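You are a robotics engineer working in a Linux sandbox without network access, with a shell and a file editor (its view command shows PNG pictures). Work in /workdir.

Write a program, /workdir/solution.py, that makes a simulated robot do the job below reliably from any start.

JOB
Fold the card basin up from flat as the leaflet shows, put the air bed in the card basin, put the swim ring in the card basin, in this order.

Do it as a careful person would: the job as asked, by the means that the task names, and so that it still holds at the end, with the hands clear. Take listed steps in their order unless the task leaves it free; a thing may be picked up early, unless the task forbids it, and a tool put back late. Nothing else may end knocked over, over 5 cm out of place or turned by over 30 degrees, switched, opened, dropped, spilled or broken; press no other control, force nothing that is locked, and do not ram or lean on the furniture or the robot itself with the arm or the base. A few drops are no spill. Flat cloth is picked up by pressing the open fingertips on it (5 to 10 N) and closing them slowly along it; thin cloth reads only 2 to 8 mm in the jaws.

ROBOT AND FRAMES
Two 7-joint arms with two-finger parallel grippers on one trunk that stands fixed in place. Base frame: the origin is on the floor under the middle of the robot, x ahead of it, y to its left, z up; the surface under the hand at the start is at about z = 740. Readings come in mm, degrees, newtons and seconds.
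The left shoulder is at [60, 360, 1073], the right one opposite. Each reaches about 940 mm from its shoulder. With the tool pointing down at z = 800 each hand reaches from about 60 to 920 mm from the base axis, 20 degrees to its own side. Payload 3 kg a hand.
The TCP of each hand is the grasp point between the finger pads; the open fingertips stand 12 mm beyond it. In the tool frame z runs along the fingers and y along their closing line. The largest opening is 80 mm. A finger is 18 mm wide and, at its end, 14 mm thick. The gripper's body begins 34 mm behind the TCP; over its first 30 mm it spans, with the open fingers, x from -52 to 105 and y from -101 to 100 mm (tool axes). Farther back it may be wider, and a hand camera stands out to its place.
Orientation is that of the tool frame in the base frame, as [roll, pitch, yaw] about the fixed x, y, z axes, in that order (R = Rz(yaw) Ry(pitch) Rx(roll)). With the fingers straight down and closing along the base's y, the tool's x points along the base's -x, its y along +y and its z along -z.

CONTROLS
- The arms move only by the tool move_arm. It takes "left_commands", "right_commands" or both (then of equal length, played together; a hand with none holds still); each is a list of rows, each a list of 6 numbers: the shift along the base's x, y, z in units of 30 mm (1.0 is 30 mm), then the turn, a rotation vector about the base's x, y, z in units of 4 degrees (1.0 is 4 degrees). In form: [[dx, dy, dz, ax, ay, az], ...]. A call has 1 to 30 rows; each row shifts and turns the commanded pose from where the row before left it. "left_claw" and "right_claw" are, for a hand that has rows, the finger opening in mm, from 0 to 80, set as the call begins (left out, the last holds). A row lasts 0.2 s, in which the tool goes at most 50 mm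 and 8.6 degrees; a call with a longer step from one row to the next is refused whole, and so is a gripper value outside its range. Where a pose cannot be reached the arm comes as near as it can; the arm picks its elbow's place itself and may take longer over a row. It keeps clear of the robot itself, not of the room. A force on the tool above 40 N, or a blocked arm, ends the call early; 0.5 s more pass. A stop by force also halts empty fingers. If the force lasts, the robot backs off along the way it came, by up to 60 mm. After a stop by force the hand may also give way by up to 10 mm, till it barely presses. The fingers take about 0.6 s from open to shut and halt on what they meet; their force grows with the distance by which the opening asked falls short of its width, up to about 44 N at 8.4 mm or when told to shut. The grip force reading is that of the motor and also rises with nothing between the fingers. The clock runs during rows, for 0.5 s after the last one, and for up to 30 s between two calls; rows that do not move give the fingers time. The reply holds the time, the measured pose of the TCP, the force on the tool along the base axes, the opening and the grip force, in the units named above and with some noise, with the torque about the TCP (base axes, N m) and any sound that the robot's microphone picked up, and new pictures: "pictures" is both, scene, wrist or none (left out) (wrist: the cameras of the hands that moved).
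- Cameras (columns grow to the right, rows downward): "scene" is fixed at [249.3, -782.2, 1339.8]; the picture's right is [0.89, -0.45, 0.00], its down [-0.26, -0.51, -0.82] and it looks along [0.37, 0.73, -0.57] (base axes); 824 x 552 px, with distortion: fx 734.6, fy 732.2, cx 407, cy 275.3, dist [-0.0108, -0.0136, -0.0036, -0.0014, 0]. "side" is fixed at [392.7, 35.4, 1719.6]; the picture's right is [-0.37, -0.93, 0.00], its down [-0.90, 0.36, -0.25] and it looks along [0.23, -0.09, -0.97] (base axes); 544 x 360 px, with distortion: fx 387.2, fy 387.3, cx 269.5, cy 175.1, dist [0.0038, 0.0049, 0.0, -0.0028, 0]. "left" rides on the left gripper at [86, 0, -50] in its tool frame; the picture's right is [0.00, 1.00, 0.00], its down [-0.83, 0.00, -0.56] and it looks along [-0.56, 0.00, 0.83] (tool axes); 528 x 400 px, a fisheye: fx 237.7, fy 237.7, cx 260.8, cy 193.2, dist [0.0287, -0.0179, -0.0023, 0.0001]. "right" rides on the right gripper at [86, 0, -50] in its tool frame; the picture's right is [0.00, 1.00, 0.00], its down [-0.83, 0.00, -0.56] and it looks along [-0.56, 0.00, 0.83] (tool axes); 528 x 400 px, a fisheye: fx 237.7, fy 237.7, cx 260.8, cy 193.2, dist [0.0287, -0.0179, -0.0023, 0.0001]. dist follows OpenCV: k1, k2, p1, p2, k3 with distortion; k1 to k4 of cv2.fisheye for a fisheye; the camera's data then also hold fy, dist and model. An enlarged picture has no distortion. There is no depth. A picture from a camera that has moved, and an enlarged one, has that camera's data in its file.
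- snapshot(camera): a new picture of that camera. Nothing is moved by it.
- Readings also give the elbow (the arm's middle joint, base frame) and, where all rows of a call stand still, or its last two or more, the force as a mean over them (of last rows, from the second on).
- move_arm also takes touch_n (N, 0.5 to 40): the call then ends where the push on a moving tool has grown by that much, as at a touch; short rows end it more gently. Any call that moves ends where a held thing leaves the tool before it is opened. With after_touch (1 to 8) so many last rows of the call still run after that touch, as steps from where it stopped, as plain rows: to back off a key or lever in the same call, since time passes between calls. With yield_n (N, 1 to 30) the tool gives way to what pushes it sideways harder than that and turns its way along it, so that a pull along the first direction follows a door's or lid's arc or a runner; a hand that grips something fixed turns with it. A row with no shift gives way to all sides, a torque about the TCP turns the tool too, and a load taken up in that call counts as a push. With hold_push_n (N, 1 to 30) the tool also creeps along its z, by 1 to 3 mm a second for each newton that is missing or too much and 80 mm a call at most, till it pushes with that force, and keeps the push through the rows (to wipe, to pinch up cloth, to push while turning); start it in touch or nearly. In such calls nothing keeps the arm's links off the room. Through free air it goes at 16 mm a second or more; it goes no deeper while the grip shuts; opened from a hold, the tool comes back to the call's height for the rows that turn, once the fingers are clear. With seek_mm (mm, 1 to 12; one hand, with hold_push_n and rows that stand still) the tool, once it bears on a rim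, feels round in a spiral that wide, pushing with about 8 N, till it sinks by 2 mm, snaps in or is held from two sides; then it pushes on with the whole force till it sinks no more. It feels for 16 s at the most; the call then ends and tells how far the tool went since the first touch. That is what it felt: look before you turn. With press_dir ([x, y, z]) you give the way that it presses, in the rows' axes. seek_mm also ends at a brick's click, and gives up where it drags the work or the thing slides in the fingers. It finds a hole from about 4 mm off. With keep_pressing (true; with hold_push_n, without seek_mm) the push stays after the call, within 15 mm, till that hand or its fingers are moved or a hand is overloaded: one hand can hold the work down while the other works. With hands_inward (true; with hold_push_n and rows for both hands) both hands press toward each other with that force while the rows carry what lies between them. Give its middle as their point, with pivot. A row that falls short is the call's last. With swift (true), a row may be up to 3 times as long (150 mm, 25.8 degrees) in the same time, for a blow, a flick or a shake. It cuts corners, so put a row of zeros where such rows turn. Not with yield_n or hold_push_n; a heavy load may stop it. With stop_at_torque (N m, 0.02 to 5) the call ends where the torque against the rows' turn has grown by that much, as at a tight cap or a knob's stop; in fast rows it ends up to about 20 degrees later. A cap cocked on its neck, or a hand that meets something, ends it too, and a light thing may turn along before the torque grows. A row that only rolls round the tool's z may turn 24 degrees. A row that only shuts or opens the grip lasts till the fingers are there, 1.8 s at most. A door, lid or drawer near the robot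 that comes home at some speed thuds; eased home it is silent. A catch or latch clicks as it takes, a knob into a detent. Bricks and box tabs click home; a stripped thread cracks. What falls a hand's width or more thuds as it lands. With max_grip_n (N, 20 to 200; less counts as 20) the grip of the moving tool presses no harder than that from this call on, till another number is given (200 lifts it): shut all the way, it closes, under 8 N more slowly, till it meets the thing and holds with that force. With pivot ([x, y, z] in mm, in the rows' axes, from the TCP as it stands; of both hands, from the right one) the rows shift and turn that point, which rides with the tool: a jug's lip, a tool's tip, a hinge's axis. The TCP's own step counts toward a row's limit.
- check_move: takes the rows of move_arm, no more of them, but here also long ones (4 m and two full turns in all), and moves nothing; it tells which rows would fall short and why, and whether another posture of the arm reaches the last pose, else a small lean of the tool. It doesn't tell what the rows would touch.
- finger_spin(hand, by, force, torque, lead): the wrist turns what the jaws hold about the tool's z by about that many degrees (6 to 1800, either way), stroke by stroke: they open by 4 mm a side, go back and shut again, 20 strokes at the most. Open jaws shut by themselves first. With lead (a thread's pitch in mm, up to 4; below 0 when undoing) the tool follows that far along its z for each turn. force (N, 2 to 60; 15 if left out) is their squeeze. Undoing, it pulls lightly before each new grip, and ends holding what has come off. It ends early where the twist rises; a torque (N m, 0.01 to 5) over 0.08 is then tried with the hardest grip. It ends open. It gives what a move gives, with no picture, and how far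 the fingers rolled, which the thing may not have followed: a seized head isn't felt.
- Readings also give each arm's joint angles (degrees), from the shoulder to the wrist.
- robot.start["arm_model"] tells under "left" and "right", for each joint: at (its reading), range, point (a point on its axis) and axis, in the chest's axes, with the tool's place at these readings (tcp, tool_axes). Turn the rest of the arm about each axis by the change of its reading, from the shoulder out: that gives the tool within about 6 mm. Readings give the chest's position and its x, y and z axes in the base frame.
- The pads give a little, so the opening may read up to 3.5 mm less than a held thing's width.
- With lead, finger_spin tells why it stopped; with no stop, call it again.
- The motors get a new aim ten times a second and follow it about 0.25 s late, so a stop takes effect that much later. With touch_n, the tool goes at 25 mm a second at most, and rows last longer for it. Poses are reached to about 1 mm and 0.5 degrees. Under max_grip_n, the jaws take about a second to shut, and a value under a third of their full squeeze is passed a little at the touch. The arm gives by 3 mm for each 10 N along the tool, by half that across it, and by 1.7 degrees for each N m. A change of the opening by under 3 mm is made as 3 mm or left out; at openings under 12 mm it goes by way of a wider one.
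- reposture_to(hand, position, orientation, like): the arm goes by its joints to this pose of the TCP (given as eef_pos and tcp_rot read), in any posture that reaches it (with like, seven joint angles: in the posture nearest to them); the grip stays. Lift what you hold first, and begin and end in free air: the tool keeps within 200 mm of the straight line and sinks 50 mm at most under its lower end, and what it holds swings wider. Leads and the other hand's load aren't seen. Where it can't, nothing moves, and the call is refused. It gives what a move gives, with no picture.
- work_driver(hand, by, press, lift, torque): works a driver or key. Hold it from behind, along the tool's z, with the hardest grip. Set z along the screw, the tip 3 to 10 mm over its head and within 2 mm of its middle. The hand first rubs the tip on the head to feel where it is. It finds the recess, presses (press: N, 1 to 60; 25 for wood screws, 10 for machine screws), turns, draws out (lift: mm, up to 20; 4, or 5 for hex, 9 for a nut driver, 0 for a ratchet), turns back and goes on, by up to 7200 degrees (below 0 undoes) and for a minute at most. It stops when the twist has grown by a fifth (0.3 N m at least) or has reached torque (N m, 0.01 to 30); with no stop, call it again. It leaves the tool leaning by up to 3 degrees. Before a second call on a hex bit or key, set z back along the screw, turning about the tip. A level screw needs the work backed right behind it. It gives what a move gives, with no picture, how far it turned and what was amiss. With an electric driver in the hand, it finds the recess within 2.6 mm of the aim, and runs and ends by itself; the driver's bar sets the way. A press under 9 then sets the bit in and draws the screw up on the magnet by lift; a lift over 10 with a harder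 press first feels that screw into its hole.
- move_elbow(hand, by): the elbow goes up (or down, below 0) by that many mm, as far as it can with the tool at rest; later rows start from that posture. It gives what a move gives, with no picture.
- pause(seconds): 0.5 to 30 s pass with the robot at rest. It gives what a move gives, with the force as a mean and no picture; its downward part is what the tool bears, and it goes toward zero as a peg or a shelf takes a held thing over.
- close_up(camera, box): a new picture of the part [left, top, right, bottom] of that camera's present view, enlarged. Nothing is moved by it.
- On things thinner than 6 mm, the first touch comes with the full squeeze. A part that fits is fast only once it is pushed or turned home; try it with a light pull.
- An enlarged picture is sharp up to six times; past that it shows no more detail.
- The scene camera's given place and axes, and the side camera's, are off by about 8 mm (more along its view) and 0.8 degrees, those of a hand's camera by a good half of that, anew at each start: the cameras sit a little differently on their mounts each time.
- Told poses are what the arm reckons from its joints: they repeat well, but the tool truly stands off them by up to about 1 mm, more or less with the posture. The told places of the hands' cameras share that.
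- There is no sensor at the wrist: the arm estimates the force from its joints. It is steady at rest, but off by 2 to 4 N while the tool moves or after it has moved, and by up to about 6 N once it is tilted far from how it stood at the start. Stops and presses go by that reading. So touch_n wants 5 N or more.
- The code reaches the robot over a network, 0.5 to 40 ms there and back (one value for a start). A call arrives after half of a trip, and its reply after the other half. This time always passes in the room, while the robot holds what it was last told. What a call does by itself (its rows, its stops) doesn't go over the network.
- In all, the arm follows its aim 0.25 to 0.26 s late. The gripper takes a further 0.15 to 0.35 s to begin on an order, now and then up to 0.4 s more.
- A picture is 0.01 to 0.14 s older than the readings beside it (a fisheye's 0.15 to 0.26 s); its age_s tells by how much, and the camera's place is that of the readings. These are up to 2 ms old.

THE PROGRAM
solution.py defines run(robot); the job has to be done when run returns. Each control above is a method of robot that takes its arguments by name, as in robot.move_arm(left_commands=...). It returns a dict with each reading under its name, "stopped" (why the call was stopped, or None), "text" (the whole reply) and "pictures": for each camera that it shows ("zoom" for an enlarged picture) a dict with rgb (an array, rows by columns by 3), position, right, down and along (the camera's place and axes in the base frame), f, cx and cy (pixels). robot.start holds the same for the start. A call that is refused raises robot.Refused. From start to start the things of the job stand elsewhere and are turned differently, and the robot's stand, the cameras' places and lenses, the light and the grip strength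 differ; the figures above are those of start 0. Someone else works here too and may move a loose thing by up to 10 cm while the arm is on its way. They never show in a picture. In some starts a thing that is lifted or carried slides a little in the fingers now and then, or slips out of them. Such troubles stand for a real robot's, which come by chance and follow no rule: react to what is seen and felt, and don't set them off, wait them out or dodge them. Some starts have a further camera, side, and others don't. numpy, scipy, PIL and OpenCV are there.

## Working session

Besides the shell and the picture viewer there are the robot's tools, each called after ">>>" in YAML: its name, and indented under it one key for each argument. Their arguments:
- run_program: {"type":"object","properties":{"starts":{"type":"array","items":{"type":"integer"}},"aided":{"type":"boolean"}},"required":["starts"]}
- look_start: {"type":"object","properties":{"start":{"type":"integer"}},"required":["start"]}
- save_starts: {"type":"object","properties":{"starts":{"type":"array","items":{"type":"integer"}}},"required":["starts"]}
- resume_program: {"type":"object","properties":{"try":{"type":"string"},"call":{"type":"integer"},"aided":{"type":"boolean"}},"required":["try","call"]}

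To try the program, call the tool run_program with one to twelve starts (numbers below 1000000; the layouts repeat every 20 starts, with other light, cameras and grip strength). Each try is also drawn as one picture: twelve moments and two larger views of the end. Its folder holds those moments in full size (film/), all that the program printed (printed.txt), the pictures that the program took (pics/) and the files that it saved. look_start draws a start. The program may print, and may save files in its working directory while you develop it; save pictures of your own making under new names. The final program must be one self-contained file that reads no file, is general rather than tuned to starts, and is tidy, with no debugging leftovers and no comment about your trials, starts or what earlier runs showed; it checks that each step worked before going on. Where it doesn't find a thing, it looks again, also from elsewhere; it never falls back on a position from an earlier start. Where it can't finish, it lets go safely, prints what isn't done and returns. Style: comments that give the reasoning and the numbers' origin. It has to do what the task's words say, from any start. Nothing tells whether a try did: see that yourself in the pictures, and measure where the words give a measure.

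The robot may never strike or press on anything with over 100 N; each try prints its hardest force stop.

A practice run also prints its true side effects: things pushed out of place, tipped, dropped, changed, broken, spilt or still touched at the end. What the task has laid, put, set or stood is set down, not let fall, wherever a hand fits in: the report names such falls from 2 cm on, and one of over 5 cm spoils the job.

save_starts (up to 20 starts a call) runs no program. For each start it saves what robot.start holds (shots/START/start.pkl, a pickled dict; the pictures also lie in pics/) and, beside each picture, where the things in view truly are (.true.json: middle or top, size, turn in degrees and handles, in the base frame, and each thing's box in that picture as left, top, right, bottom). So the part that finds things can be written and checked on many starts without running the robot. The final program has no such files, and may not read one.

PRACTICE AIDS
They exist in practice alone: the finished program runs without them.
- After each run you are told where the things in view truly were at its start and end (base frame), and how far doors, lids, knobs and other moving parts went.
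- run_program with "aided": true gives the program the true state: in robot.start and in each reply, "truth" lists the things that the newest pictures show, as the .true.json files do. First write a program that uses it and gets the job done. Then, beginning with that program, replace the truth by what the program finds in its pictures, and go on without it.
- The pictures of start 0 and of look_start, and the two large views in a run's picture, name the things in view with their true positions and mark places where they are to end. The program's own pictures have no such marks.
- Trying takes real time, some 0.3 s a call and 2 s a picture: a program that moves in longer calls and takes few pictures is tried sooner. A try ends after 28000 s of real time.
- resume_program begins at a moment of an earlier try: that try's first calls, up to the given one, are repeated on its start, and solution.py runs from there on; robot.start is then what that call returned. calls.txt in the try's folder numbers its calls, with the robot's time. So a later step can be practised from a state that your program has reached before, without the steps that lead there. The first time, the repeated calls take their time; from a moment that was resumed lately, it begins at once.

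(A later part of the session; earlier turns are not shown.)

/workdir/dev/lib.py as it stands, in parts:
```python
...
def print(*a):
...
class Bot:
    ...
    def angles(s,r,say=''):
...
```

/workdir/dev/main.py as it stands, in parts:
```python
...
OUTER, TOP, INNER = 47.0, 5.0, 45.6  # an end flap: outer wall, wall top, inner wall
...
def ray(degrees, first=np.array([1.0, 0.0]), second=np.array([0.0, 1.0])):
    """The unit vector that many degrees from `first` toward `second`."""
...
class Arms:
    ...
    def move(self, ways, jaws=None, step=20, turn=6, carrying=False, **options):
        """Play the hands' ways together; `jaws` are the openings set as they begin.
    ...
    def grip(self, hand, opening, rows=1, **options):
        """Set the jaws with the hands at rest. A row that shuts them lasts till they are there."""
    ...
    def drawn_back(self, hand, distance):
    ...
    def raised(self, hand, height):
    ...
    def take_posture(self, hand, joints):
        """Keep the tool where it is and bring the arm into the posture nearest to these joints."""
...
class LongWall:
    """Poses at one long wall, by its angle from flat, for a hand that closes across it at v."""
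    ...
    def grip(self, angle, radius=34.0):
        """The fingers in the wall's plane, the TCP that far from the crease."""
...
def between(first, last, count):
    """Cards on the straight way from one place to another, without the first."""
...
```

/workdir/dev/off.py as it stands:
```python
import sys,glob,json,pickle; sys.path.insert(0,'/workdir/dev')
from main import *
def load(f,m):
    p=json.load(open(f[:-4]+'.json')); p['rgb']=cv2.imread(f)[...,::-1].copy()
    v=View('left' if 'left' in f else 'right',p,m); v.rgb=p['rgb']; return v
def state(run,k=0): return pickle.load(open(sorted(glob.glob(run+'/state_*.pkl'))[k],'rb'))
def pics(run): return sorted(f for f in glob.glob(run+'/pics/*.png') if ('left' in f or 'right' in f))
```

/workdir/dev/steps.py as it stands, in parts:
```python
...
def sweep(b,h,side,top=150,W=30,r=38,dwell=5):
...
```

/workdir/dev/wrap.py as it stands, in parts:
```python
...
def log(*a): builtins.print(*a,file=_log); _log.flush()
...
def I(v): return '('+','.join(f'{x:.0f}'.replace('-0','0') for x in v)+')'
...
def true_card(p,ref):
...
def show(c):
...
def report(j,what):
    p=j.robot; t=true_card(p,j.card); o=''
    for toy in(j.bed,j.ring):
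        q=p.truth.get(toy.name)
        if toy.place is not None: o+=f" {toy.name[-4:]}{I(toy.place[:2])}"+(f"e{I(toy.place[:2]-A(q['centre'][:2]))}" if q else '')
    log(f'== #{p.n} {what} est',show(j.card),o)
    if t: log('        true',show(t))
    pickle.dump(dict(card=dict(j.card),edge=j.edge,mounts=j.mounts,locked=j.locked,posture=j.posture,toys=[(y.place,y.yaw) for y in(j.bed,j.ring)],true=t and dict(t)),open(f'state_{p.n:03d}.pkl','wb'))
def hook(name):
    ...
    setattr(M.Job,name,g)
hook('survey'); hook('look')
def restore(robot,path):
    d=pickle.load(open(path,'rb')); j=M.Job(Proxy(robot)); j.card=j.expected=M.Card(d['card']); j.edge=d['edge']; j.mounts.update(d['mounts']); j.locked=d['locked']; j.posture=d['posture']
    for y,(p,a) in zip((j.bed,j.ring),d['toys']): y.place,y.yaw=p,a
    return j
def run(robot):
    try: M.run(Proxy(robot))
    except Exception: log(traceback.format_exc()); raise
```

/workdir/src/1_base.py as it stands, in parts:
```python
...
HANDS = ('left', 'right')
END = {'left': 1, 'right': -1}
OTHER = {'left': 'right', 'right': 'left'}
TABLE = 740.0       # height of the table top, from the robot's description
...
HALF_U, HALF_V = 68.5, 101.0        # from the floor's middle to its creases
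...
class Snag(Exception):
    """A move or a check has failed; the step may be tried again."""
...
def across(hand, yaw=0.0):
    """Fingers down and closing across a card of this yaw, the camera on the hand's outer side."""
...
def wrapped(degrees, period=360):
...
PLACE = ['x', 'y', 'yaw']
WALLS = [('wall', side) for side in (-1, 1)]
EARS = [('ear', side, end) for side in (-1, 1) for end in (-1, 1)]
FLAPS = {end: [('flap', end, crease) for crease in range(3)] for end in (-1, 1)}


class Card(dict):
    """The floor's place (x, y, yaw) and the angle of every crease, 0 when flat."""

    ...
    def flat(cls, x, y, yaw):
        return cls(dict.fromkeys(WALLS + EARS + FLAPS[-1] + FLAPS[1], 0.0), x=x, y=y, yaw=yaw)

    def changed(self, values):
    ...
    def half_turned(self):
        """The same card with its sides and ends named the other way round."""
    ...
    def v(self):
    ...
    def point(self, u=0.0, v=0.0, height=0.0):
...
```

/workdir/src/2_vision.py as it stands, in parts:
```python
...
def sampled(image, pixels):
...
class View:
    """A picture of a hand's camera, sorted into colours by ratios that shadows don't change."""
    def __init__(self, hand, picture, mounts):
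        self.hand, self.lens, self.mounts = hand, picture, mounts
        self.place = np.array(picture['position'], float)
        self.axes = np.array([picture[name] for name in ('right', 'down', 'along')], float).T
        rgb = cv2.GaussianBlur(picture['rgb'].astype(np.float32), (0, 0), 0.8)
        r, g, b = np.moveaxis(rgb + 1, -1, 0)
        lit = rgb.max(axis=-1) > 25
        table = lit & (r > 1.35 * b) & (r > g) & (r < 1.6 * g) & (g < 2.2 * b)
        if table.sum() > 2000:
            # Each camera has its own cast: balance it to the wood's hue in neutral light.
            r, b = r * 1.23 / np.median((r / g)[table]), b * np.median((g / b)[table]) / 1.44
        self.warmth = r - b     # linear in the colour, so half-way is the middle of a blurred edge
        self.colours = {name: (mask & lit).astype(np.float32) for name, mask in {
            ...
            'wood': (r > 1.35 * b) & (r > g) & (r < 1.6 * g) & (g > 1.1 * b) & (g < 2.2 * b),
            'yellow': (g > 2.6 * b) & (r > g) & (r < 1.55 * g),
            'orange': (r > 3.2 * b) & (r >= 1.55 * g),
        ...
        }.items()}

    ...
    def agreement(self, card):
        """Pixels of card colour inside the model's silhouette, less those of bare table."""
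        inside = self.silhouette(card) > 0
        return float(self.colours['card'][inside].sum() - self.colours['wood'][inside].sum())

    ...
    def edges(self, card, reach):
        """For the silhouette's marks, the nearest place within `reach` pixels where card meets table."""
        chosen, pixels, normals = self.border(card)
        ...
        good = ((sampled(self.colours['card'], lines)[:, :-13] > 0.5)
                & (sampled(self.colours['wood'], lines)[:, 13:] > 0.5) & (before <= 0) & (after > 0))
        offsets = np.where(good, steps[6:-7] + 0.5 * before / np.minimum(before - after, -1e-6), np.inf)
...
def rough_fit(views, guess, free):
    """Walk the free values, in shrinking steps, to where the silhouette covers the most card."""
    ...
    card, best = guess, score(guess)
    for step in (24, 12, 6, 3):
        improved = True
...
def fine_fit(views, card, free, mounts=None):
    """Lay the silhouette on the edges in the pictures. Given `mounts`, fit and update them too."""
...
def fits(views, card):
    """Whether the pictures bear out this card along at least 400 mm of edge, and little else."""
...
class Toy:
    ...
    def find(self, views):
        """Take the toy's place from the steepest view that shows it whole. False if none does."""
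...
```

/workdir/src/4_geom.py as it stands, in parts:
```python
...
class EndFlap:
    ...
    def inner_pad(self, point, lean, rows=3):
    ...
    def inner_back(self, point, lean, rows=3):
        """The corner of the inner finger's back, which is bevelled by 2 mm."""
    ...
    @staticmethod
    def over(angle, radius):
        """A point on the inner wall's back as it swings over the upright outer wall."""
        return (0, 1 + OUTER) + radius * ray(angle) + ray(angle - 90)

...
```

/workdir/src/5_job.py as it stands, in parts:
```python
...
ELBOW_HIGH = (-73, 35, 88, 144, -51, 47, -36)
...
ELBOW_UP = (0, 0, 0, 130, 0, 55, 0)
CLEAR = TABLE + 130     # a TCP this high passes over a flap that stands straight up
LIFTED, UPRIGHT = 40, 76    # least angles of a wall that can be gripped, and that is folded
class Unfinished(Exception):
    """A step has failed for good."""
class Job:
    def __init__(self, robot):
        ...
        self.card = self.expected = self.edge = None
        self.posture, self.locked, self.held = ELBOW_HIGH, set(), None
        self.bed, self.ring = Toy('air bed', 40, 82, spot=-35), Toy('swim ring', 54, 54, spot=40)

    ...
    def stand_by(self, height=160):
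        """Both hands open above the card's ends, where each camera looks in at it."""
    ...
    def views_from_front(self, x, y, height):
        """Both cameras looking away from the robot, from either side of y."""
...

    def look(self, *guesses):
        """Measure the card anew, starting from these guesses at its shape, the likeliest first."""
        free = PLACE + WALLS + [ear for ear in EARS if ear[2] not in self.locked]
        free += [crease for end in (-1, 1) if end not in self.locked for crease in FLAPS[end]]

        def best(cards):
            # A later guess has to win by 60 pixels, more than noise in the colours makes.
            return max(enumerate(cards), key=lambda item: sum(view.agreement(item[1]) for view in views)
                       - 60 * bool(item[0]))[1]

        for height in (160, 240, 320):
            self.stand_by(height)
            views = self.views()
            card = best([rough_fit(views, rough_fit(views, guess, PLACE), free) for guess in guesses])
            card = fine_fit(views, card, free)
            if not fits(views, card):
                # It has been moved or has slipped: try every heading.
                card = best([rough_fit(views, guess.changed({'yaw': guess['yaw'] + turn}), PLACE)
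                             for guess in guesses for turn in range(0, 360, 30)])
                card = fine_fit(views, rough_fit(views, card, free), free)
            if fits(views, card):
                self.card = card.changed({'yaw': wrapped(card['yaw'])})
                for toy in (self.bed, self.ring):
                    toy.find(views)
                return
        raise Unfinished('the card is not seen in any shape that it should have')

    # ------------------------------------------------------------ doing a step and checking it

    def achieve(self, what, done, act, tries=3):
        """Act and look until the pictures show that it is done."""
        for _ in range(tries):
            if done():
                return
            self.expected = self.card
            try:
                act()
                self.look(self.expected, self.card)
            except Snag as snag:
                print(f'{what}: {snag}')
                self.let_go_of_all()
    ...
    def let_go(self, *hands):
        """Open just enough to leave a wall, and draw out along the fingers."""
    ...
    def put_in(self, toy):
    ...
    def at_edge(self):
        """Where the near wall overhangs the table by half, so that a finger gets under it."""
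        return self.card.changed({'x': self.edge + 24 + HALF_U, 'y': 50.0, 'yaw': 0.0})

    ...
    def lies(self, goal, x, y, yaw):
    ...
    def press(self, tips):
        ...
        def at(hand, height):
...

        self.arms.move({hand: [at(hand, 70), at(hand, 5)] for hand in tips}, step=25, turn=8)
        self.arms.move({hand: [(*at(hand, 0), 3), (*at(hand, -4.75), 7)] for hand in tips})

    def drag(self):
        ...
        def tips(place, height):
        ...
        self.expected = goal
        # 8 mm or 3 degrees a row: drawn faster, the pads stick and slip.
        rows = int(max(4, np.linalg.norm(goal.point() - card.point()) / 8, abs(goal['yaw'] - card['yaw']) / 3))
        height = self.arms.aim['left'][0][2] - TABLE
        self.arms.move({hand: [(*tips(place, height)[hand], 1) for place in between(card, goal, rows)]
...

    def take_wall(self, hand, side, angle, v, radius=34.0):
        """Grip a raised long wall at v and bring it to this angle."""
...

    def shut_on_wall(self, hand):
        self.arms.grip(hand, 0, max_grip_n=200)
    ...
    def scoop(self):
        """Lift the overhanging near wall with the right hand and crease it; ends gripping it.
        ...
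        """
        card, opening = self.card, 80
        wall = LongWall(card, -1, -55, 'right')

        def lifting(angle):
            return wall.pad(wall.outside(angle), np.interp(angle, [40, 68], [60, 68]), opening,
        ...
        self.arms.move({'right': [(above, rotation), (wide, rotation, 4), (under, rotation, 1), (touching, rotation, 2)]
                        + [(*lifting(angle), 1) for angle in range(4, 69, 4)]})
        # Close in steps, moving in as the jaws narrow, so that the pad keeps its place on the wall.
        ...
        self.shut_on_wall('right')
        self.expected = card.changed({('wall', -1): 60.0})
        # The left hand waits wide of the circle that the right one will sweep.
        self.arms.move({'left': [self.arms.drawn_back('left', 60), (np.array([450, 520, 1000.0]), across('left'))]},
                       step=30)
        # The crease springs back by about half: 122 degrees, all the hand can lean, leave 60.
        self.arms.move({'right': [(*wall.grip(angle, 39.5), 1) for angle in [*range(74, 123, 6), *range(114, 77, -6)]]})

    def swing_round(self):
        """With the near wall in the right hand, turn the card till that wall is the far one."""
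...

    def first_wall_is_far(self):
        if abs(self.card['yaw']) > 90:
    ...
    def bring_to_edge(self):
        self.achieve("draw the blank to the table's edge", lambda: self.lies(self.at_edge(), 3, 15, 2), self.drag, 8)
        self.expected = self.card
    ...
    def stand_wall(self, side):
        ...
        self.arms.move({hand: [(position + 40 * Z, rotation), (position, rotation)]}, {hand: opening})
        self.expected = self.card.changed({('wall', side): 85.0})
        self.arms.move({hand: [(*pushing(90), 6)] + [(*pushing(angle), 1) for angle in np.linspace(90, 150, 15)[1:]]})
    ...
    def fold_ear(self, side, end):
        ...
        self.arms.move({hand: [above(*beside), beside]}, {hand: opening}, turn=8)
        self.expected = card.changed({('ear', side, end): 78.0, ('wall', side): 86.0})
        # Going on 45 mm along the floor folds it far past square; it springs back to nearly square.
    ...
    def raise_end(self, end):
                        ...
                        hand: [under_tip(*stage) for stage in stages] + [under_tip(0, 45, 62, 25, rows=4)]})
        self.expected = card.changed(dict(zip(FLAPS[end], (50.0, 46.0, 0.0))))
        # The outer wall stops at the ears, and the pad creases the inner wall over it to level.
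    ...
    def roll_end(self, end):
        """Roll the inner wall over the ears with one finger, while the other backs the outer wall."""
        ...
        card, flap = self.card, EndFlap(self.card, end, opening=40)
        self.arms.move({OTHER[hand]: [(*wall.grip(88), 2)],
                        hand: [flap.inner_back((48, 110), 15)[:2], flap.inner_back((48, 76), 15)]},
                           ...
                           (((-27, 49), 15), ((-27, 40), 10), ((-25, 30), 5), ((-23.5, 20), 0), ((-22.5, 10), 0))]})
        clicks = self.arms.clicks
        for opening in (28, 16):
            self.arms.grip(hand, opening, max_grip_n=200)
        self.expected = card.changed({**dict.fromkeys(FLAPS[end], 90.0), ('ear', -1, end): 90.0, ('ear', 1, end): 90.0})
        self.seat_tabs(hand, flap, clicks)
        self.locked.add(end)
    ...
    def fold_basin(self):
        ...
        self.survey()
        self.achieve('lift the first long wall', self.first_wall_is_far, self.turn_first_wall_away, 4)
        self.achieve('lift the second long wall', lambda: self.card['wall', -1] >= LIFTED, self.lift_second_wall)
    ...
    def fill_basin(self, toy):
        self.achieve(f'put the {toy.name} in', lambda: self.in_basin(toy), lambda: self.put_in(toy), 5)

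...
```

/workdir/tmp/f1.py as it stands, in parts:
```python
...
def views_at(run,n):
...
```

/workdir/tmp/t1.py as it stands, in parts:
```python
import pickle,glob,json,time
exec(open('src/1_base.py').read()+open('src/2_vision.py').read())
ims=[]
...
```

View /workdir/tmp/v.png

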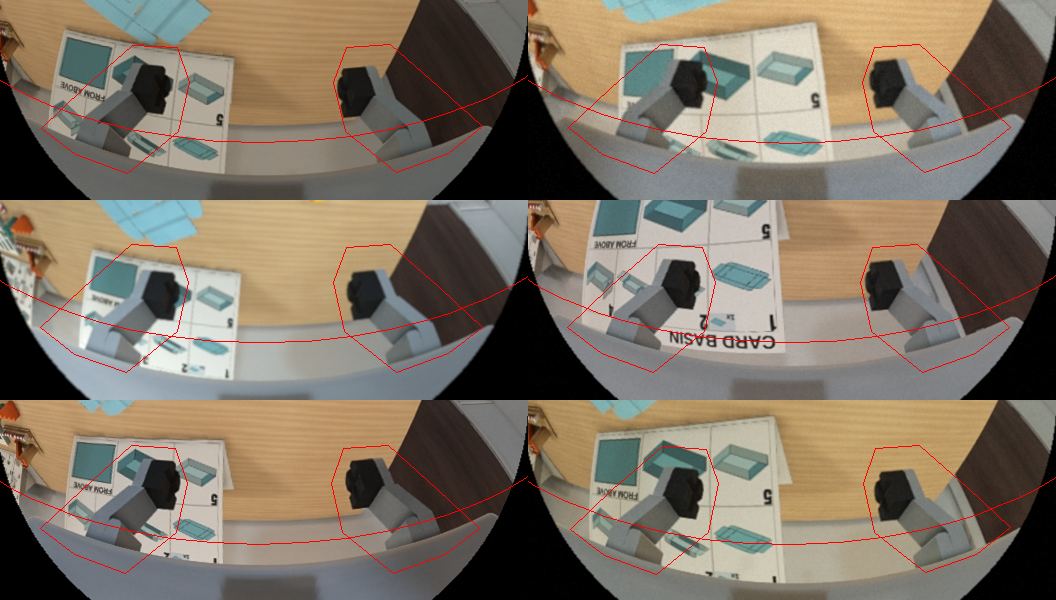

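```bash
cd /workdir && python3 - <<'P'
f='src/2_vision.py'; s=open(f).read()
s=s.replace('''        self.warmth = r - b ''','''        rows, columns = np.indices(lit.shape)
        gripper = (rows > 335) | (rows > 250) & (np.abs(columns - picture['cx']) > 62)    # when open
        self.warmth = r - b ''')
s=s.replace('''            'yellow':''','''            'bare': (g < 1.03 * r) & (b < 1.03 * r) & (r < 1.6 * g) & (g < 2.2 * b) & (r > 35) & ~gripper,
            'yellow':''')
s=s.replace('''less those of bare table."""''','''less those of bare table or floor."""''')
s=s.replace("self.colours['card'][inside].sum() - self.colours['wood'][inside].sum()","self.colours['card'][inside].sum() - self.colours['bare'][inside].sum()")
s=s.replace("(sampled(self.colours['wood'], lines)[:, 13:] > 0.5)","(sampled(self.colours['bare'], lines)[:, 13:] > 0.5)")
s=s.replace("where card meets table.","where the card ends.")
s=s.replace("for step in (24, 12, 6, 3):","for step in (48, 24, 12, 6, 3):")
open(f,'w').write(s)

f='src/5_job.py'; s=open(f).read()
s=s.replace('''        self.posture, self.locked, self.held = ELBOW_HIGH, set(), None
''','''        self.posture, self.held = ELBOW_HIGH, None
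        self.creased, self.locked = [], set()   # creases that may stand at any angle; ends that are shut
''')
old=s[s.index("    def look(self, *guesses):"):s.index("    # ------------------------------------------------------------ doing a step")]
new='''    def look(self, *guesses):
        """Measure the card anew, starting from these guesses at its shape, the likeliest first."""
        def best(cards):
            # A later guess has to win by 60 pixels, more than noise in the colours makes.
            return max(enumerate(cards), key=lambda item: sum(view.agreement(item[1]) for view in views)
                       - 60 * bool(item[0]))[1]

        def fitted(card):
            return fine_fit(views, rough_fit(views, card, free), free)

        for height in (160, 240, 320):
            # At first only the creases that were worked on are free, which keeps the fit firm.
            free = PLACE + [key for key in (self.creased if height == 160 else CREASES) if not self.is_locked(key)]
            self.stand_by(height)
            views = self.views()
            card = fitted(best([rough_fit(views, rough_fit(views, guess, PLACE), free) for guess in guesses]))
            if not fits(views, card):
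                # It has been moved or has slipped: try every heading.
                card = fitted(best([rough_fit(views, guess.changed({'yaw': guess['yaw'] + turn}), PLACE)
                                    for guess in guesses for turn in range(0, 360, 30)]))
            if self.creased and abs(wrapped(card['yaw'], 180)) > 30:
                # A wall that faces the cameras has the same outline at two angles.
                views += self.views_from_front(np.clip(card['x'] - 70, 450, 560), card['y'], height + 30)
                card = fitted(card)
            if fits(views, card):
                self.card = card.changed({'yaw': wrapped(card['yaw'])})
                for toy in (self.bed, self.ring):
                    toy.find(views)
                return
        raise Unfinished('the card is not seen in any shape that it should have')

    def is_locked(self, crease):
        if crease in WALLS:
            return len(self.locked) == 2
        return crease[2 if crease in EARS else 1] in self.locked

    def expect(self, angles):
        """Note the angles that a step should leave these creases at."""
        self.expected = self.expected.changed(angles)
        self.creased += [crease for crease in angles if crease not in self.creased]

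    def check_unmoved(self, hand):
        """A last look before a hand goes down, since others work at this table too."""
        agreeing, contradicting = self.views([hand])[0].misfit(self.card)
        if contradicting > 10 + 0.4 * agreeing:
            raise Snag('the card has been moved')

'''
s=s.replace(old,new)
s=s.replace('''        self.arms.move({hand: [at(hand, 70), at(hand, 5)] for hand in tips}, step=25, turn=8)
''','''        self.arms.move({hand: [at(hand, 90)] for hand in tips}, step=25, turn=8)
        self.check_unmoved('left')
        self.arms.move({hand: [at(hand, 5)] for hand in tips}, step=25)
''')
s=s.replace('''        # 8 mm or 3 degrees a row: drawn faster, the pads stick and slip.
        rows = int(max(4, np.linalg.norm(goal.point() - card.point()) / 8, abs(goal['yaw'] - card['yaw']) / 3))
''','''        # 3 mm a row, 15 mm/s: at twice that the card chatters under the fingers.
        rows = 2 + int(max(np.linalg.norm(tips(goal, 0)[hand][0] - tips(card, 0)[hand][0]) for hand in HANDS) / 3)
''')
old=s[s.index("    def take_wall(self"):s.index("    def shut_on_wall")]
new='''    def take_wall(self, hand, side, angle, v, radius=34.0, heading=None):
        """Grip a raised long wall at v and bring it to this angle."""
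        wall, now = LongWall(self.card, side, v, heading or hand), min(self.card['wall', side], 90)
        position, rotation = wall.grip(now, 75)
        self.arms.move({hand: [(np.array([*position[:2], CLEAR]), rotation)]}, {hand: 30}, step=25, turn=8)
        self.check_unmoved(hand)
        self.arms.move({hand: [(position, rotation), wall.grip(now, radius)]}, step=25)
        self.shut_on_wall(hand)
        self.arms.move({hand: [(*wall.grip(angle, radius), 3)]})
        return wall

'''
s=s.replace(old,new)
s=s.replace("for angle in range(4, 69, 4)]})","for angle in np.linspace(0, 68, 27)[1:]]})")
s=s.replace('''        self.expected = card.changed({('wall', -1): 60.0})
        # The left hand waits wide of the circle that the right one will sweep.
        self.arms.move({'left': [self.arms.drawn_back('left', 60), (np.array([450, 520, 1000.0]), across('left'))]},
                       step=30)
''','''        self.expect({('wall', -1): 58.0})
        self.park('left')
''')
s=s.replace('''        card, opening = self.card, 80
        wall = LongWall(card, -1, -55, 'right')
''','''        card, opening = self.card, 80
        wall = LongWall(card, -1, -55, 'right')
        self.expect({crease: card[crease] for crease in WALLS})
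''')
old=s[s.index("    def swing_round(self)"):s.index("    def first_wall_is_far")]
new='''    def park(self, hand):
        """Wait wide of the circle that the other hand sweeps when it turns the card."""
        self.arms.move({hand: [self.arms.raised(hand, TABLE + 75),
                               (np.array([450, 520 * END[hand], 1000.0]), across(hand))]}, step=30)

    def swing_round(self, hand):
        """With the raised wall in this hand, turn the card clockwise till that wall is the far one."""
        start = self.expected.changed({'yaw': wrapped(self.card['yaw'] + 90) - 90})
        goal = self.at_edge().changed({'yaw': -180.0})

        def holding(card, lift, angle):
            return LongWall(card, -1, -55, 'right', lift).grip(angle, 39.5)

        # Lifted on the held side, the flaps pass over the table's edge when they come back in.
        # The hand stays nearly upright: leaning with the wall it would not reach round.
        way = [holding(start, 0, 76), (*holding(start, 30, 78), 5)]
        way += [(*holding(card, 30, 78), 1) for card in between(start, goal, 2 + int(abs(start['yaw'] + 180) / 6))]
        way += [(*holding(goal, 8, 76), 3), (*holding(goal, 1, 74), 3)]
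        self.expected = between(start, goal, 1)[0]
        self.arms.move({hand: way}, carrying=True)
        self.let_go(hand)

    def turn_first_wall_away(self):
        hand = 'right'
        if max(self.card[wall] for wall in WALLS) < LIFTED:
            self.bring_to_edge()
            self.scoop()
        else:
            # The wall is up, but the card was lost on its way round: take it from the side it faces.
            if self.card['wall', 1] > self.card['wall', -1]:
                self.card = self.expected = self.card.half_turned()
            if not -45 < self.card['yaw'] < 90:
                hand = 'left'
            self.park(OTHER[hand])
            self.arms.take_posture(hand, ELBOW_UP)
            self.take_wall(hand, -1, 76, -55, 39.5, heading='right')
        self.swing_round(hand)

'''
s=s.replace(old,new)
s=s.replace("self.expected = self.card.changed({('wall', side): 85.0})","self.expect({('wall', side): 85.0})")
s=s.replace("self.expected = card.changed({('ear', side, end): 78.0, ('wall', side): 86.0})","self.expect({('ear', side, end): 86.0, ('wall', side): 86.0})")
s=s.replace("self.expected = card.changed(dict(zip(FLAPS[end], (50.0, 46.0, 0.0))))","self.expect(dict(zip(FLAPS[end], (50.0, 50.0, 0.0))))")
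s=s.replace("        self.expected = card.changed({**dict.fromkeys(FLAPS[end], 90.0), ('ear', -1, end): 90.0, ('ear', 1, end): 90.0})\n","        self.expect(dict.fromkeys(FLAPS[end] + WALLS + [('ear', -1, end), ('ear', 1, end)], 89.5))\n")
s=s.replace('''        """Where the near wall overhangs the table by half, so that a finger gets under it."""
        return self.card.changed({'x': self.edge + 24 + HALF_U, 'y': 50.0, 'yaw': 0.0})''','''        """Where the near wall overhangs the table by 28 mm, or by less if the arm would be cramped."""
        return self.card.changed({'x': max(370.0, self.edge + 18 + HALF_U), 'y': 50.0, 'yaw': 0.0})''')
s=s.replace("self.lies(self.at_edge(), 3, 15, 2)","self.lies(self.at_edge(), 5, 15, 2)")
s=s.replace("def achieve(self, what, done, act, tries=3):","def achieve(self, what, done, act, tries=5):")
s=s.replace("self.turn_first_wall_away, 4)","self.turn_first_wall_away)").replace("lambda: self.put_in(toy), 5)","lambda: self.put_in(toy))")
open(f,'w').write(s)
f='src/1_base.py'; s=open(f).read()
s=s.replace('''for end in (-1, 1)}


class Card''','''for end in (-1, 1)}
CREASES = WALLS + EARS + FLAPS[-1] + FLAPS[1]


class Card''').replace("dict.fromkeys(WALLS + EARS + FLAPS[-1] + FLAPS[1], 0.0)","dict.fromkeys(CREASES, 0.0)")
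open(f,'w').write(s)
f='dev/wrap.py'; s=open(f).read()
s=s.replace("locked=j.locked,","locked=j.locked,creased=j.creased,").replace("j.locked=d['locked'];","j.locked=d['locked']; j.creased=d.get('creased',list(M.CREASES));")
s=s.replace("hook('survey'); hook('look')","""hook('survey'); hook('look')
_mis=M.View.misfit
def misfit(v,c):
    r=_mis(v,c)
    if sys._getframe(1).f_code.co_name=='check_unmoved': log('#   unmoved',v.hand,r)
    return r
M.View.misfit=misfit""")
open(f,'w').write(s)
P
./mk dev; cat > tmp/f2.py <<'P'
import sys; sys.path.insert(0,'/workdir/tmp')
from f1 import *
rng=np.random.default_rng(0)
for run in sys.argv[1:]:
    errs=[]
    for f in sorted(glob.glob(run+'/state_*.pkl'))[1:]:
        n=int(f[-7:-4]); st,vs=views_at(run,n)
        if not st['true'] or len(vs)!=2: continue
        t=Card.flat(0,0,0).changed(st['true']); free=PLACE+[k for k in CREASES if k in WALLS or t[k]>5]
        g=t.changed({k:t[k]+rng.uniform(-10,10)*(.4 if k=='yaw' else 1) for k in free})
        c=fine_fit(vs,rough_fit(vs,rough_fit(vs,g,PLACE),free),free)
        d={k:c[k]-t[k] for k in c}
        print(n,'fits' if fits(vs,c) else 'NOFIT',' '.join(f"{d[k]:.1f}" for k in PLACE),'W',*[round(d[k]) for k in WALLS],'E',*[round(d[k]) for k in EARS],'F',*[f"{d[F[0]]:.0f}/{d[F[1]]+d[F[2]]:.0f}" for F in FLAPS.values()])
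P
python3 tmp/f2.py runs/063_start3 runs/063_start0
```

```text
32 fits 1.2 0.4 0.1 W 1 0 E 0 0 0 0 F 0/0 0/0
43 fits 2.4 -0.6 -0.7 W 1 -2 E 0 0 0 0 F 0/0 0/0
54 fits 1.2 0.9 -0.8 W 1 1 E 0 0 0 0 F 0/0 0/0
76 fits 1.2 0.2 -0.5 W 0 0 E 0 0 0 0 F 0/0 0/0
89 fits 0.8 0.5 -0.5 W -1 -1 E 0 0 0 0 F 0/0 0/0
100 fits 0.7 1.3 0.1 W -1 0 E 0 0 0 0 F 0/0 0/0
111 fits 0.3 0.9 -0.7 W -1 0 E 0 0 0 0 F 0/0 0/0
132 fits 0.6 0.7 -0.1 W 1 0 E 0 0 0 0 F 0/0 0/0
139 fits 1.0 0.2 -0.1 W 1 0 E 0 0 0 0 F 0/0 0/0
154 fits 1.1 0.8 -0.1 W 0 0 E 0 0 0 0 F 0/0 0/0
169 fits 0.7 0.5 -0.4 W 0 0 E 0 0 0 0 F 0/0 0/0
185 fits 0.8 0.6 -0.6 W 0 0 E 0 0 0 0 F 0/0 0/0
201 fits 1.2 0.9 -0.0 W 0 0 E 0 0 0 2 F 0/0 0/0
217 fits 0.4 0.4 -0.4 W 0 0 E 2 0 0 1 F 0/0 0/0
233 fits 1.0 1.1 -0.5 W 0 0 E 3 0 3 1 F 0/0 0/0
252 fits 0.7 0.5 -0.0 W 0 0 E -1 9 -4 7 F 0/0 -3/8
271 fits 0.8 1.0 -0.6 W -1 0 E -3 6 8 -3 F 0/0 -6/9
283 fits 1.6 0.2 -0.5 W 0 0 E 0 -10 3 0 F 0/0 1/-2
302 fits 0.6 -0.3 -0.6 W -1 0 E 1 -4 -5 6 F -2/7 2/-4
321 fits 1.1 -0.2 0.0 W 0 0 E 7 2 9 -3 F -1/5 -3/4
337 fits 0.7 -1.1 -0.2 W 0 0 E 6 -10 -2 -9 F -0/4 -4/4
353 fits 0.7 -0.8 -0.4 W 1 0 E 0 8 6 -4 F -1/4 -3/4
377 fits 0.8 2.0 -0.6 W -1 0 E 5 -8 9 -7 F -3/3 3/-20
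401 fits 3.1 -1.2 -0.2 W -5 2 E -10 -13 -4 -7 F 20/62 13/69
423 fits 1.3 -0.8 -0.1 W -4 0 E -9 -13 -7 -19 F 5/-33 -1/-14
444 fits 2.5 -0.8 -0.1 W -5 1 E -9 -13 -5 -80 F 20/63 -1/-15
32 fits 0.2 0.7 -0.3 W 0 0 E 0 0 0 0 F 0/0 0/0
43 fits 0.5 0.1 -0.3 W 1 2 E 0 0 0 0 F 0/0 0/0
54 fits 0.4 -0.7 0.2 W 2 2 E 0 0 0 0 F 0/0 0/0
65 fits 0.6 0.5 -0.0 W 1 0 E 0 0 0 0 F 0/0 0/0
86 fits -0.7 -0.4 -0.4 W 34 0 E 0 0 0 0 F 0/0 0/0
98 fits -1.0 0.1 -0.1 W 0 -1 E 0 0 0 0 F 0/0 0/0
```

```bash
cd /workdir && python3 - <<'P'
f='src/5_job.py'; s=open(f).read()
old=s[s.index("        self.arms.move({OTHER[hand]: [(*wall.grip(88), 2)],"):s.index("        clicks = self.arms.clicks\n")]
new='''        outer, top, inner = (card[crease] for crease in FLAPS[end])
        behind = flap.over(outer + top + inner, 26, outer) + (12, 0)
        self.arms.move({OTHER[hand]: [(*wall.grip(88), 2)],
                        hand: [flap.inner_back((behind[0] + 12, 110), 15)[:2], flap.inner_back(behind, 15, 4)]},
                       {hand: flap.opening}, turn=8)
        # Leaning outward, the outer finger gets behind its wall before the inner wall is level;
        # past level the push on the inner wall would throw the outer one back.
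        self.arms.move({hand: [flap.inner_back(flap.over(120, 28, 65), 15, 6), flap.inner_back(flap.over(145, 30), 15, 6)]
                        + [flap.inner_back(flap.over(angle, 37), 15) for angle in (155, 165)]
                        + [flap.inner_pad(point, lean) for point, lean in
                           (((-27, 49), 15), ((-27, 40), 10), ((-25, 30), 5), ((-23.5, 20), 0), ((-22.5, 10), 0))]})
'''
s=s.replace(old,new); open(f,'w').write(s)
f='src/4_geom.py'; s=open(f).read()
s=s.replace('''    def over(angle, radius):
        """A point on the inner wall's back as it swings over the upright outer wall."""
        return (0, 1 + OUTER) + radius * ray(angle) + ray(angle - 90)''','''    def over(angle, radius, outer=90):
        """A point on the inner wall's back, by its angle and that of the outer wall to the table."""
        return (0, 1) + OUTER * ray(outer) + radius * ray(angle) + ray(angle - 90)''')
open(f,'w').write(s)
open('dev/wrap.py','a').write('''
def trace(j,fn,minlen=5):
    """play long ways of `fn` waypoint by waypoint and log the truth"""
    mv=j.arms.move
    def move(ways,jaws=None,**o):
        if sys._getframe(1).f_code.co_name==fn and len(ways)==1 and len(*ways.values())>=minlen:
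            (h,w),=ways.items()
            for p in w:
                mv({h:[p]},jaws,**o); j.robot.snapshot(camera=h); log('   trace',I(j.robot.last[h+'_contact_force']),show(true_card(j.robot,j.card)))
        else: mv(ways,jaws,**o)
    j.arms.move=move
''')
P
./mk dev; cat > solution.py <<'P'
import sys; sys.path.insert(0,'/workdir/dev')
import wrap, main as M, traceback
def run(robot):
    j=wrap.restore(robot,'/workdir/runs/063_start3/state_321.pkl'); wrap.trace(j,'roll_end')
    try:
        for end in (1, -1):
            j.achieve('close an end wall', lambda: end in j.locked, lambda: j.roll_end(end),1)
    except Exception: wrap.log(traceback.format_exc())
P
```

```text
(no output)
```

>>> resume_program:
  try: "063_start3"
  call: 321
  aided: true

```text
start 3: the program ran to its end; ended at 590 s after 11 calls; force stops 1, the hardest at 40 N; side effects: card pool front is still touched; card pool left inner is still touched; picture: runs/065_start3/film.png
truly, at the start (base frame, mm): card basin middle [568.0, -106.0, 741.0], turned 92.0 degrees; air bed middle [601.0, -362.0, 749.0], turned 178.0 degrees; card basin top [565.0, -106.0, 742.0], turned 92.0 degrees; swim ring middle [513.0, 273.0, 749.0], turned -103.0 degrees; card basin left inner wall middle [576.0, -282.0, 741.0], turned to 0.0 degrees (shut 90.0, open 0.0); card basin left wall top middle [575.0, -256.0, 741.0], turned to 0.0 degrees (shut 90.0, open 0.0); card basin left back ear middle [483.0, -238.0, 741.0], turned to 0.0 degrees (shut 90.0, open 0.0); card basin left outer wall middle [574.0, -230.0, 741.0], turned to 0.0 degrees (shut 90.0, open 0.0); card basin left front ear middle [664.0, -231.0, 741.0], turned to 0.0 degrees (shut 90.0, open 0.0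); card basin back wall middle [476.0, -110.0, 741.0], turned to -0.0 degrees (shut 90.0, open 0.0); card basin right inner wall middle [561.0, 69.0, 741.0], turned to 0.0 degrees (shut 90.0, open 0.0); card basin front wall middle [661.0, -102.0, 741.0], turned to 0.0 degrees (shut 90.0, open 0.0); tower staircase middle [675.0, -550.0, 775.0], turned -90.0 degrees; card basin right wall top middle [562.0, 44.0, 741.0], turned to 0.0 degrees (shut 90.0, open 0.0); card basin right outer wall middle [563.0, 18.0, 741.0], turned to 0.0 degrees (shut 90.0, open 0.0); card basin right front ear middle [654.0, 26.0, 741.0], turned to 0.0 degrees (shut 90.0, open 0.0)
truly, at the end (base frame, mm): card basin middle [425.0, 22.0, 741.0], turned -91.0 degrees; air bed middle [601.0, -362.0, 749.0], turned 178.0 degrees; card basin top [429.0, 22.0, 742.0], turned -91.0 degrees; swim ring middle [462.0, 354.0, 749.0], turned -104.0 degrees; card basin left wall top middle [428.0, 142.0, 786.0], turned to 61.2 degrees (shut 90.0, open 0.0); card basin left inner wall middle [428.0, 127.0, 806.0], turned to 1.3 degrees (shut 90.0, open 0.0); card basin right front ear middle [384.0, -75.0, 765.0], turned to 89.9 degrees (shut 90.0, open 0.0); card basin left outer wall middle [428.0, 134.0, 763.0], turned to 63.8 degrees (shut 90.0, open 0.0); card basin left front ear middle [388.0, 122.0, 765.0], turned to 89.7 degrees (shut 90.0, open 0.0); card basin left back ear middle [467.0, 120.0, 765.0], turned to 89.2 degrees (shut 90.0, open 0.0); card basin front wall middle [356.0, 24.0, 765.0], turned to 88.0 degrees (shut 90.0, open 0.0); card basin right outer wall middle [423.0, -95.0, 758.0], turned to 45.4 degrees (shut 90.0, open 0.0); card basin right wall top middle [423.0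, -111.0, 777.0], turned to 48.7 degrees (shut 90.0, open 0.0); card basin right inner wall middle [423.0, -109.0, 803.0], turned to 1.1 degrees (shut 90.0, open 0.0); card basin right back ear middle [463.0, -77.0, 765.0], turned to 89.0 degrees (shut 90.0, open 0.0); card basin back wall middle [495.0, 21.0, 765.0], turned to 86.8 degrees (shut 90.0, open 0.0)
truly, parts that move: card basin left inner wall turns from 90 (shut) to 0 (open) degrees: 0 at the start, -3.2 to 10.1 on the way, 1.3 at the end; card basin left wall top turns from 90 (shut) to 0 (open) degrees: 0 at the start, 0 to 94.8 on the way, 61.2 at the end; card basin left back ear turns from 90 (shut) to 0 (open) degrees: 0 at the start, -11.1 to 151.9 on the way, 89.2 at the end; card basin left outer wall turns from 90 (shut) to 0 (open) degrees: 0 at the start, 0 to 90.5 on the way, 63.8 at the end; card basin left front ear turns from 90 (shut) to 0 (open) degrees: 0 at the start, -9 to 152.7 on the way, 89.7 at the end; card basin back wall turns from 90 (shut) to 0 (open) degrees: -0 at the start, -0 to 146.2 on the way, 86.8 at the end; card basin right inner wall turns from 90 (shut) to 0 (open) degrees: 0 at the start, 0 to 10.4 on the way, 1.1 at the end; card basin front wall turns from 90 (shut) to 0 (open) degrees: 0 at the start, 0 to 145.2 on the way, 88 at the end
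```

```bash
cd /workdir; grep 'trace\|!!\|>>\|unmoved\|seat\|Error' $(ls -d runs/*/ | tail -1)log.txt | cut -c1-200
```

```text
#   unmoved right (249, 1)
    mv({h:[p]},jaws,**o); j.robot.snapshot(camera=h); log('   trace',I(j.robot.last[h+'_contact_force']),show(true_card(j.robot,j.card)))
KeyError: 'left_contact_force'
```

```bash
cd /workdir && sed -i "s/I(j.robot.last\[h+'_contact_force'\])/I(j.arms.reading[h+'_contact_force'])/" dev/wrap.py && cat solution.py
```

```text
import sys; sys.path.insert(0,'/workdir/dev')
import wrap, main as M, traceback
def run(robot):
    j=wrap.restore(robot,'/workdir/runs/063_start3/state_321.pkl'); wrap.trace(j,'roll_end')
    try:
        for end in (1, -1):
            j.achieve('close an end wall', lambda: end in j.locked, lambda: j.roll_end(end),1)
    except Exception: wrap.log(traceback.format_exc())
```

>>> resume_program:
  try: "063_start3"
  call: 321
  aided: true

```text
start 3: the program ran to its end; ended at 661 s after 80 calls; force stops 0; side effects: none; picture: runs/066_start3/film.png
truly, at the start (base frame, mm): card basin middle [568.0, -106.0, 741.0], turned 92.0 degrees; air bed middle [601.0, -362.0, 749.0], turned 178.0 degrees; card basin top [565.0, -106.0, 742.0], turned 92.0 degrees; swim ring middle [513.0, 273.0, 749.0], turned -103.0 degrees; card basin left inner wall middle [576.0, -282.0, 741.0], turned to 0.0 degrees (shut 90.0, open 0.0); card basin left wall top middle [575.0, -256.0, 741.0], turned to 0.0 degrees (shut 90.0, open 0.0); card basin left back ear middle [483.0, -238.0, 741.0], turned to 0.0 degrees (shut 90.0, open 0.0); card basin left outer wall middle [574.0, -230.0, 741.0], turned to 0.0 degrees (shut 90.0, open 0.0); card basin left front ear middle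 [664.0, -231.0, 741.0], turned to 0.0 degrees (shut 90.0, open 0.0); card basin back wall middle [476.0, -110.0, 741.0], turned to -0.0 degrees (shut 90.0, open 0.0); card basin right inner wall middle [561.0, 69.0, 741.0], turned to 0.0 degrees (shut 90.0, open 0.0); card basin front wall middle [661.0, -102.0, 741.0], turned to 0.0 degrees (shut 90.0, open 0.0); tower staircase middle [675.0, -550.0, 775.0], turned -90.0 degrees; card basin right wall top middle [562.0, 44.0, 741.0], turned to 0.0 degrees (shut 90.0, open 0.0); card basin right outer wall middle [563.0, 18.0, 741.0], turned to 0.0 degrees (shut 90.0, open 0.0); card basin right front ear middle [654.0, 26.0, 741.0], turned to 0.0 degrees (shut 90.0, open 0.0)
truly, at the end (base frame, mm): card basin middle [424.0, 24.0, 741.0], turned -91.0 degrees; air bed middle [601.0, -362.0, 749.0], turned 178.0 degrees; card basin top [428.0, 24.0, 742.0], turned -91.0 degrees; swim ring middle [462.0, 354.0, 749.0], turned -104.0 degrees; card basin left wall top middle [426.0, 123.0, 788.0], turned to 88.9 degrees (shut 90.0, open 0.0); card basin right wall top middle [422.0, -75.0, 788.0], turned to 89.0 degrees (shut 90.0, open 0.0); card basin left outer wall middle [426.0, 125.0, 765.0], turned to 89.4 degrees (shut 90.0, open 0.0); card basin right back ear middle [460.0, -75.0, 763.0], turned to 89.6 degrees (shut 90.0, open 0.0); card basin right outer wall middle [422.0, -77.0, 765.0], turned to 89.4 degrees (shut 90.0, open 0.0); card basin left back ear middle [465.0, 122.0, 763.0], turned to 89.6 degrees (shut 90.0, open 0.0); card basin left inner wall middle [426.0, 120.0, 765.0], turned to 90.2 degrees (shut 90.0, open 0.0); card basin right inner wall middle [422.0, -72.0, 765.0], turned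 to 90.1 degrees (shut 90.0, open 0.0); card basin left front ear middle [388.0, 124.0, 763.0], turned to 89.6 degrees (shut 90.0, open 0.0); card basin right front ear middle [383.0, -74.0, 763.0], turned to 89.6 degrees (shut 90.0, open 0.0); card basin back wall middle [493.0, 23.0, 765.0], turned to 89.3 degrees (shut 90.0, open 0.0); card basin front wall middle [355.0, 26.0, 765.0], turned to 89.3 degrees (shut 90.0, open 0.0)
truly, parts that move: card basin left inner wall turns from 90 (shut) to 0 (open) degrees: 0 at the start, 0 to 104.2 on the way, 90.2 at the end; card basin left wall top turns from 90 (shut) to 0 (open) degrees: 0 at the start, 0 to 101.1 on the way, 88.9 at the end; card basin left back ear turns from 90 (shut) to 0 (open) degrees: 0 at the start, 0 to 89.6 on the way, 89.6 at the end; card basin left outer wall turns from 90 (shut) to 0 (open) degrees: 0 at the start, 0 to 89.9 on the way, 89.4 at the end; card basin left front ear turns from 90 (shut) to 0 (open) degrees: 0 at the start, 0 to 89.7 on the way, 89.6 at the end; card basin back wall turns from 90 (shut) to 0 (open) degrees: -0 at the start, -0 to 89.3 on the way, 89.3 at the end; card basin right inner wall turns from 90 (shut) to 0 (open) degrees: 0 at the start, 0 to 102.3 on the way, 90.1 at the end; card basin front wall turns from 90 (shut) to 0 (open) degrees: 0 at the start, 0 to 89.3 on the way, 89.3 at the end
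```

```bash
cd /workdir; grep 'trace\|!!\|>>\|unmoved\|seat\|Error' $(ls -d runs/*/ | tail -1)log.txt | cut -c1-200
```

```text
#   unmoved right (245, 1)
   trace (-1,1,1) (425.0,22.0,-1.0) W 88 87 E 90 90 89 89 R 45 49 1 L 63 62 1
   trace (-2,1,1) (425.0,22.0,-1.0) W 88 87 E 90 90 89 89 R 45 49 1 L 82 68 2
   trace (-1,1,2) (425.0,22.0,-1.0) W 88 87 E 90 90 89 89 R 45 49 1 L 84 71 3
   trace (-1,1,3) (425.0,22.0,-1.0) W 88 87 E 90 90 89 89 R 45 49 1 L 84 80 4
   trace (-1,1,3) (425.0,22.0,-1.0) W 88 87 E 90 90 89 89 R 45 49 1 L 86 89 6
   trace (-1,2,5) (425.0,22.0,-1.0) W 88 87 E 90 90 89 89 R 45 49 1 L 86 95 17
   trace (-2,0,3) (425.0,23.0,-1.0) W 88 87 E 90 90 89 90 R 45 49 1 L 88 101 30
   trace (-2,1,2) (424.0,23.0,-1.0) W 88 87 E 90 90 89 90 R 45 49 1 L 89 101 44
   trace (-1,0,3) (424.0,23.0,-1.0) W 88 87 E 90 90 89 90 R 45 49 1 L 89 101 53
#30 [603] seat_tabs:1190 l:(427,120,762) F(-1,2,3) w7.6 s70(139,-94,65,86) r:(353,-51,776) F(0,0,1) w1.7 s41(142,-80,41,11) >> stopped in row 4 (left hand): the held thing left the tool; the commanded
#31 [604] seat_tabs:1191 l:(427,120,763) F(-2,0,1) w7.4 s70(139,-94,65,86) r:(353,-51,776) F(1,1,1) w29.8 s41(142,-80,41,11) 
#32 [607] seat_tabs:1192 l:(427,120,755) F(-2,4,12) w7.2 s70(138,-95,65,86) r:(353,-51,776) F(1,1,1) w29.8 s41(142,-80,41,11) >> heard: click, click
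#   unmoved left (157, 1)
   trace (1,-1,0) (425.0,21.0,-1.0) W 88 87 E 90 90 89 90 R 69 54 1 L 89 89 90
   trace (0,-2,0) (425.0,21.0,-1.0) W 88 87 E 90 90 90 90 R 89 58 2 L 89 89 90
   trace (0,-2,-1) (425.0,21.0,-1.0) W 88 87 E 90 90 90 90 R 90 63 3 L 89 89 90
   trace (0,-1,0) (425.0,21.0,-1.0) W 88 87 E 90 90 90 90 R 90 72 4 L 89 89 90
   trace (-1,-1,1) (425.0,21.0,-1.0) W 88 87 E 90 90 90 90 R 90 84 6 L 89 89 90
   trace (0,0,2) (425.0,21.0,-1.0) W 88 87 E 90 90 90 90 R 90 100 8 L 89 89 90
   trace (1,2,3) (425.0,20.0,-1.0) W 88 87 E 90 90 90 90 R 91 105 22 L 89 89 90
   trace (0,2,3) (425.0,20.0,-1.0) W 88 87 E 90 90 90 90 R 90 104 38 L 89 89 90
   trace (0,2,3) (425.0,20.0,-1.0) W 88 87 E 90 90 90 90 R 90 104 48 L 89 89 90
#70 [647] seat_tabs:1190 l:(357,99,775) F(-1,2,2) w1.7 s41(148,-84,41,6) r:(424,-77,763) F(0,1,1) w6.5 s69(135,-92,65,91) >> stopped in row 4 (right hand): the held thing left the tool; the commanded 
#71 [648] seat_tabs:1191 l:(357,99,775) F(-1,1,2) w29.8 s41(148,-84,41,6) r:(424,-77,763) F(0,2,1) w7.2 s69(135,-92,65,91) 
#72 [651] seat_tabs:1192 l:(357,99,775) F(-1,1,2) w29.8 s41(148,-84,41,6) r:(423,-74,755) F(-1,-3,12) w7.8 s69(134,-93,64,92) >> heard: click, click
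```

```bash
cd /workdir && ./mk dev
```

```text
(no output)
```

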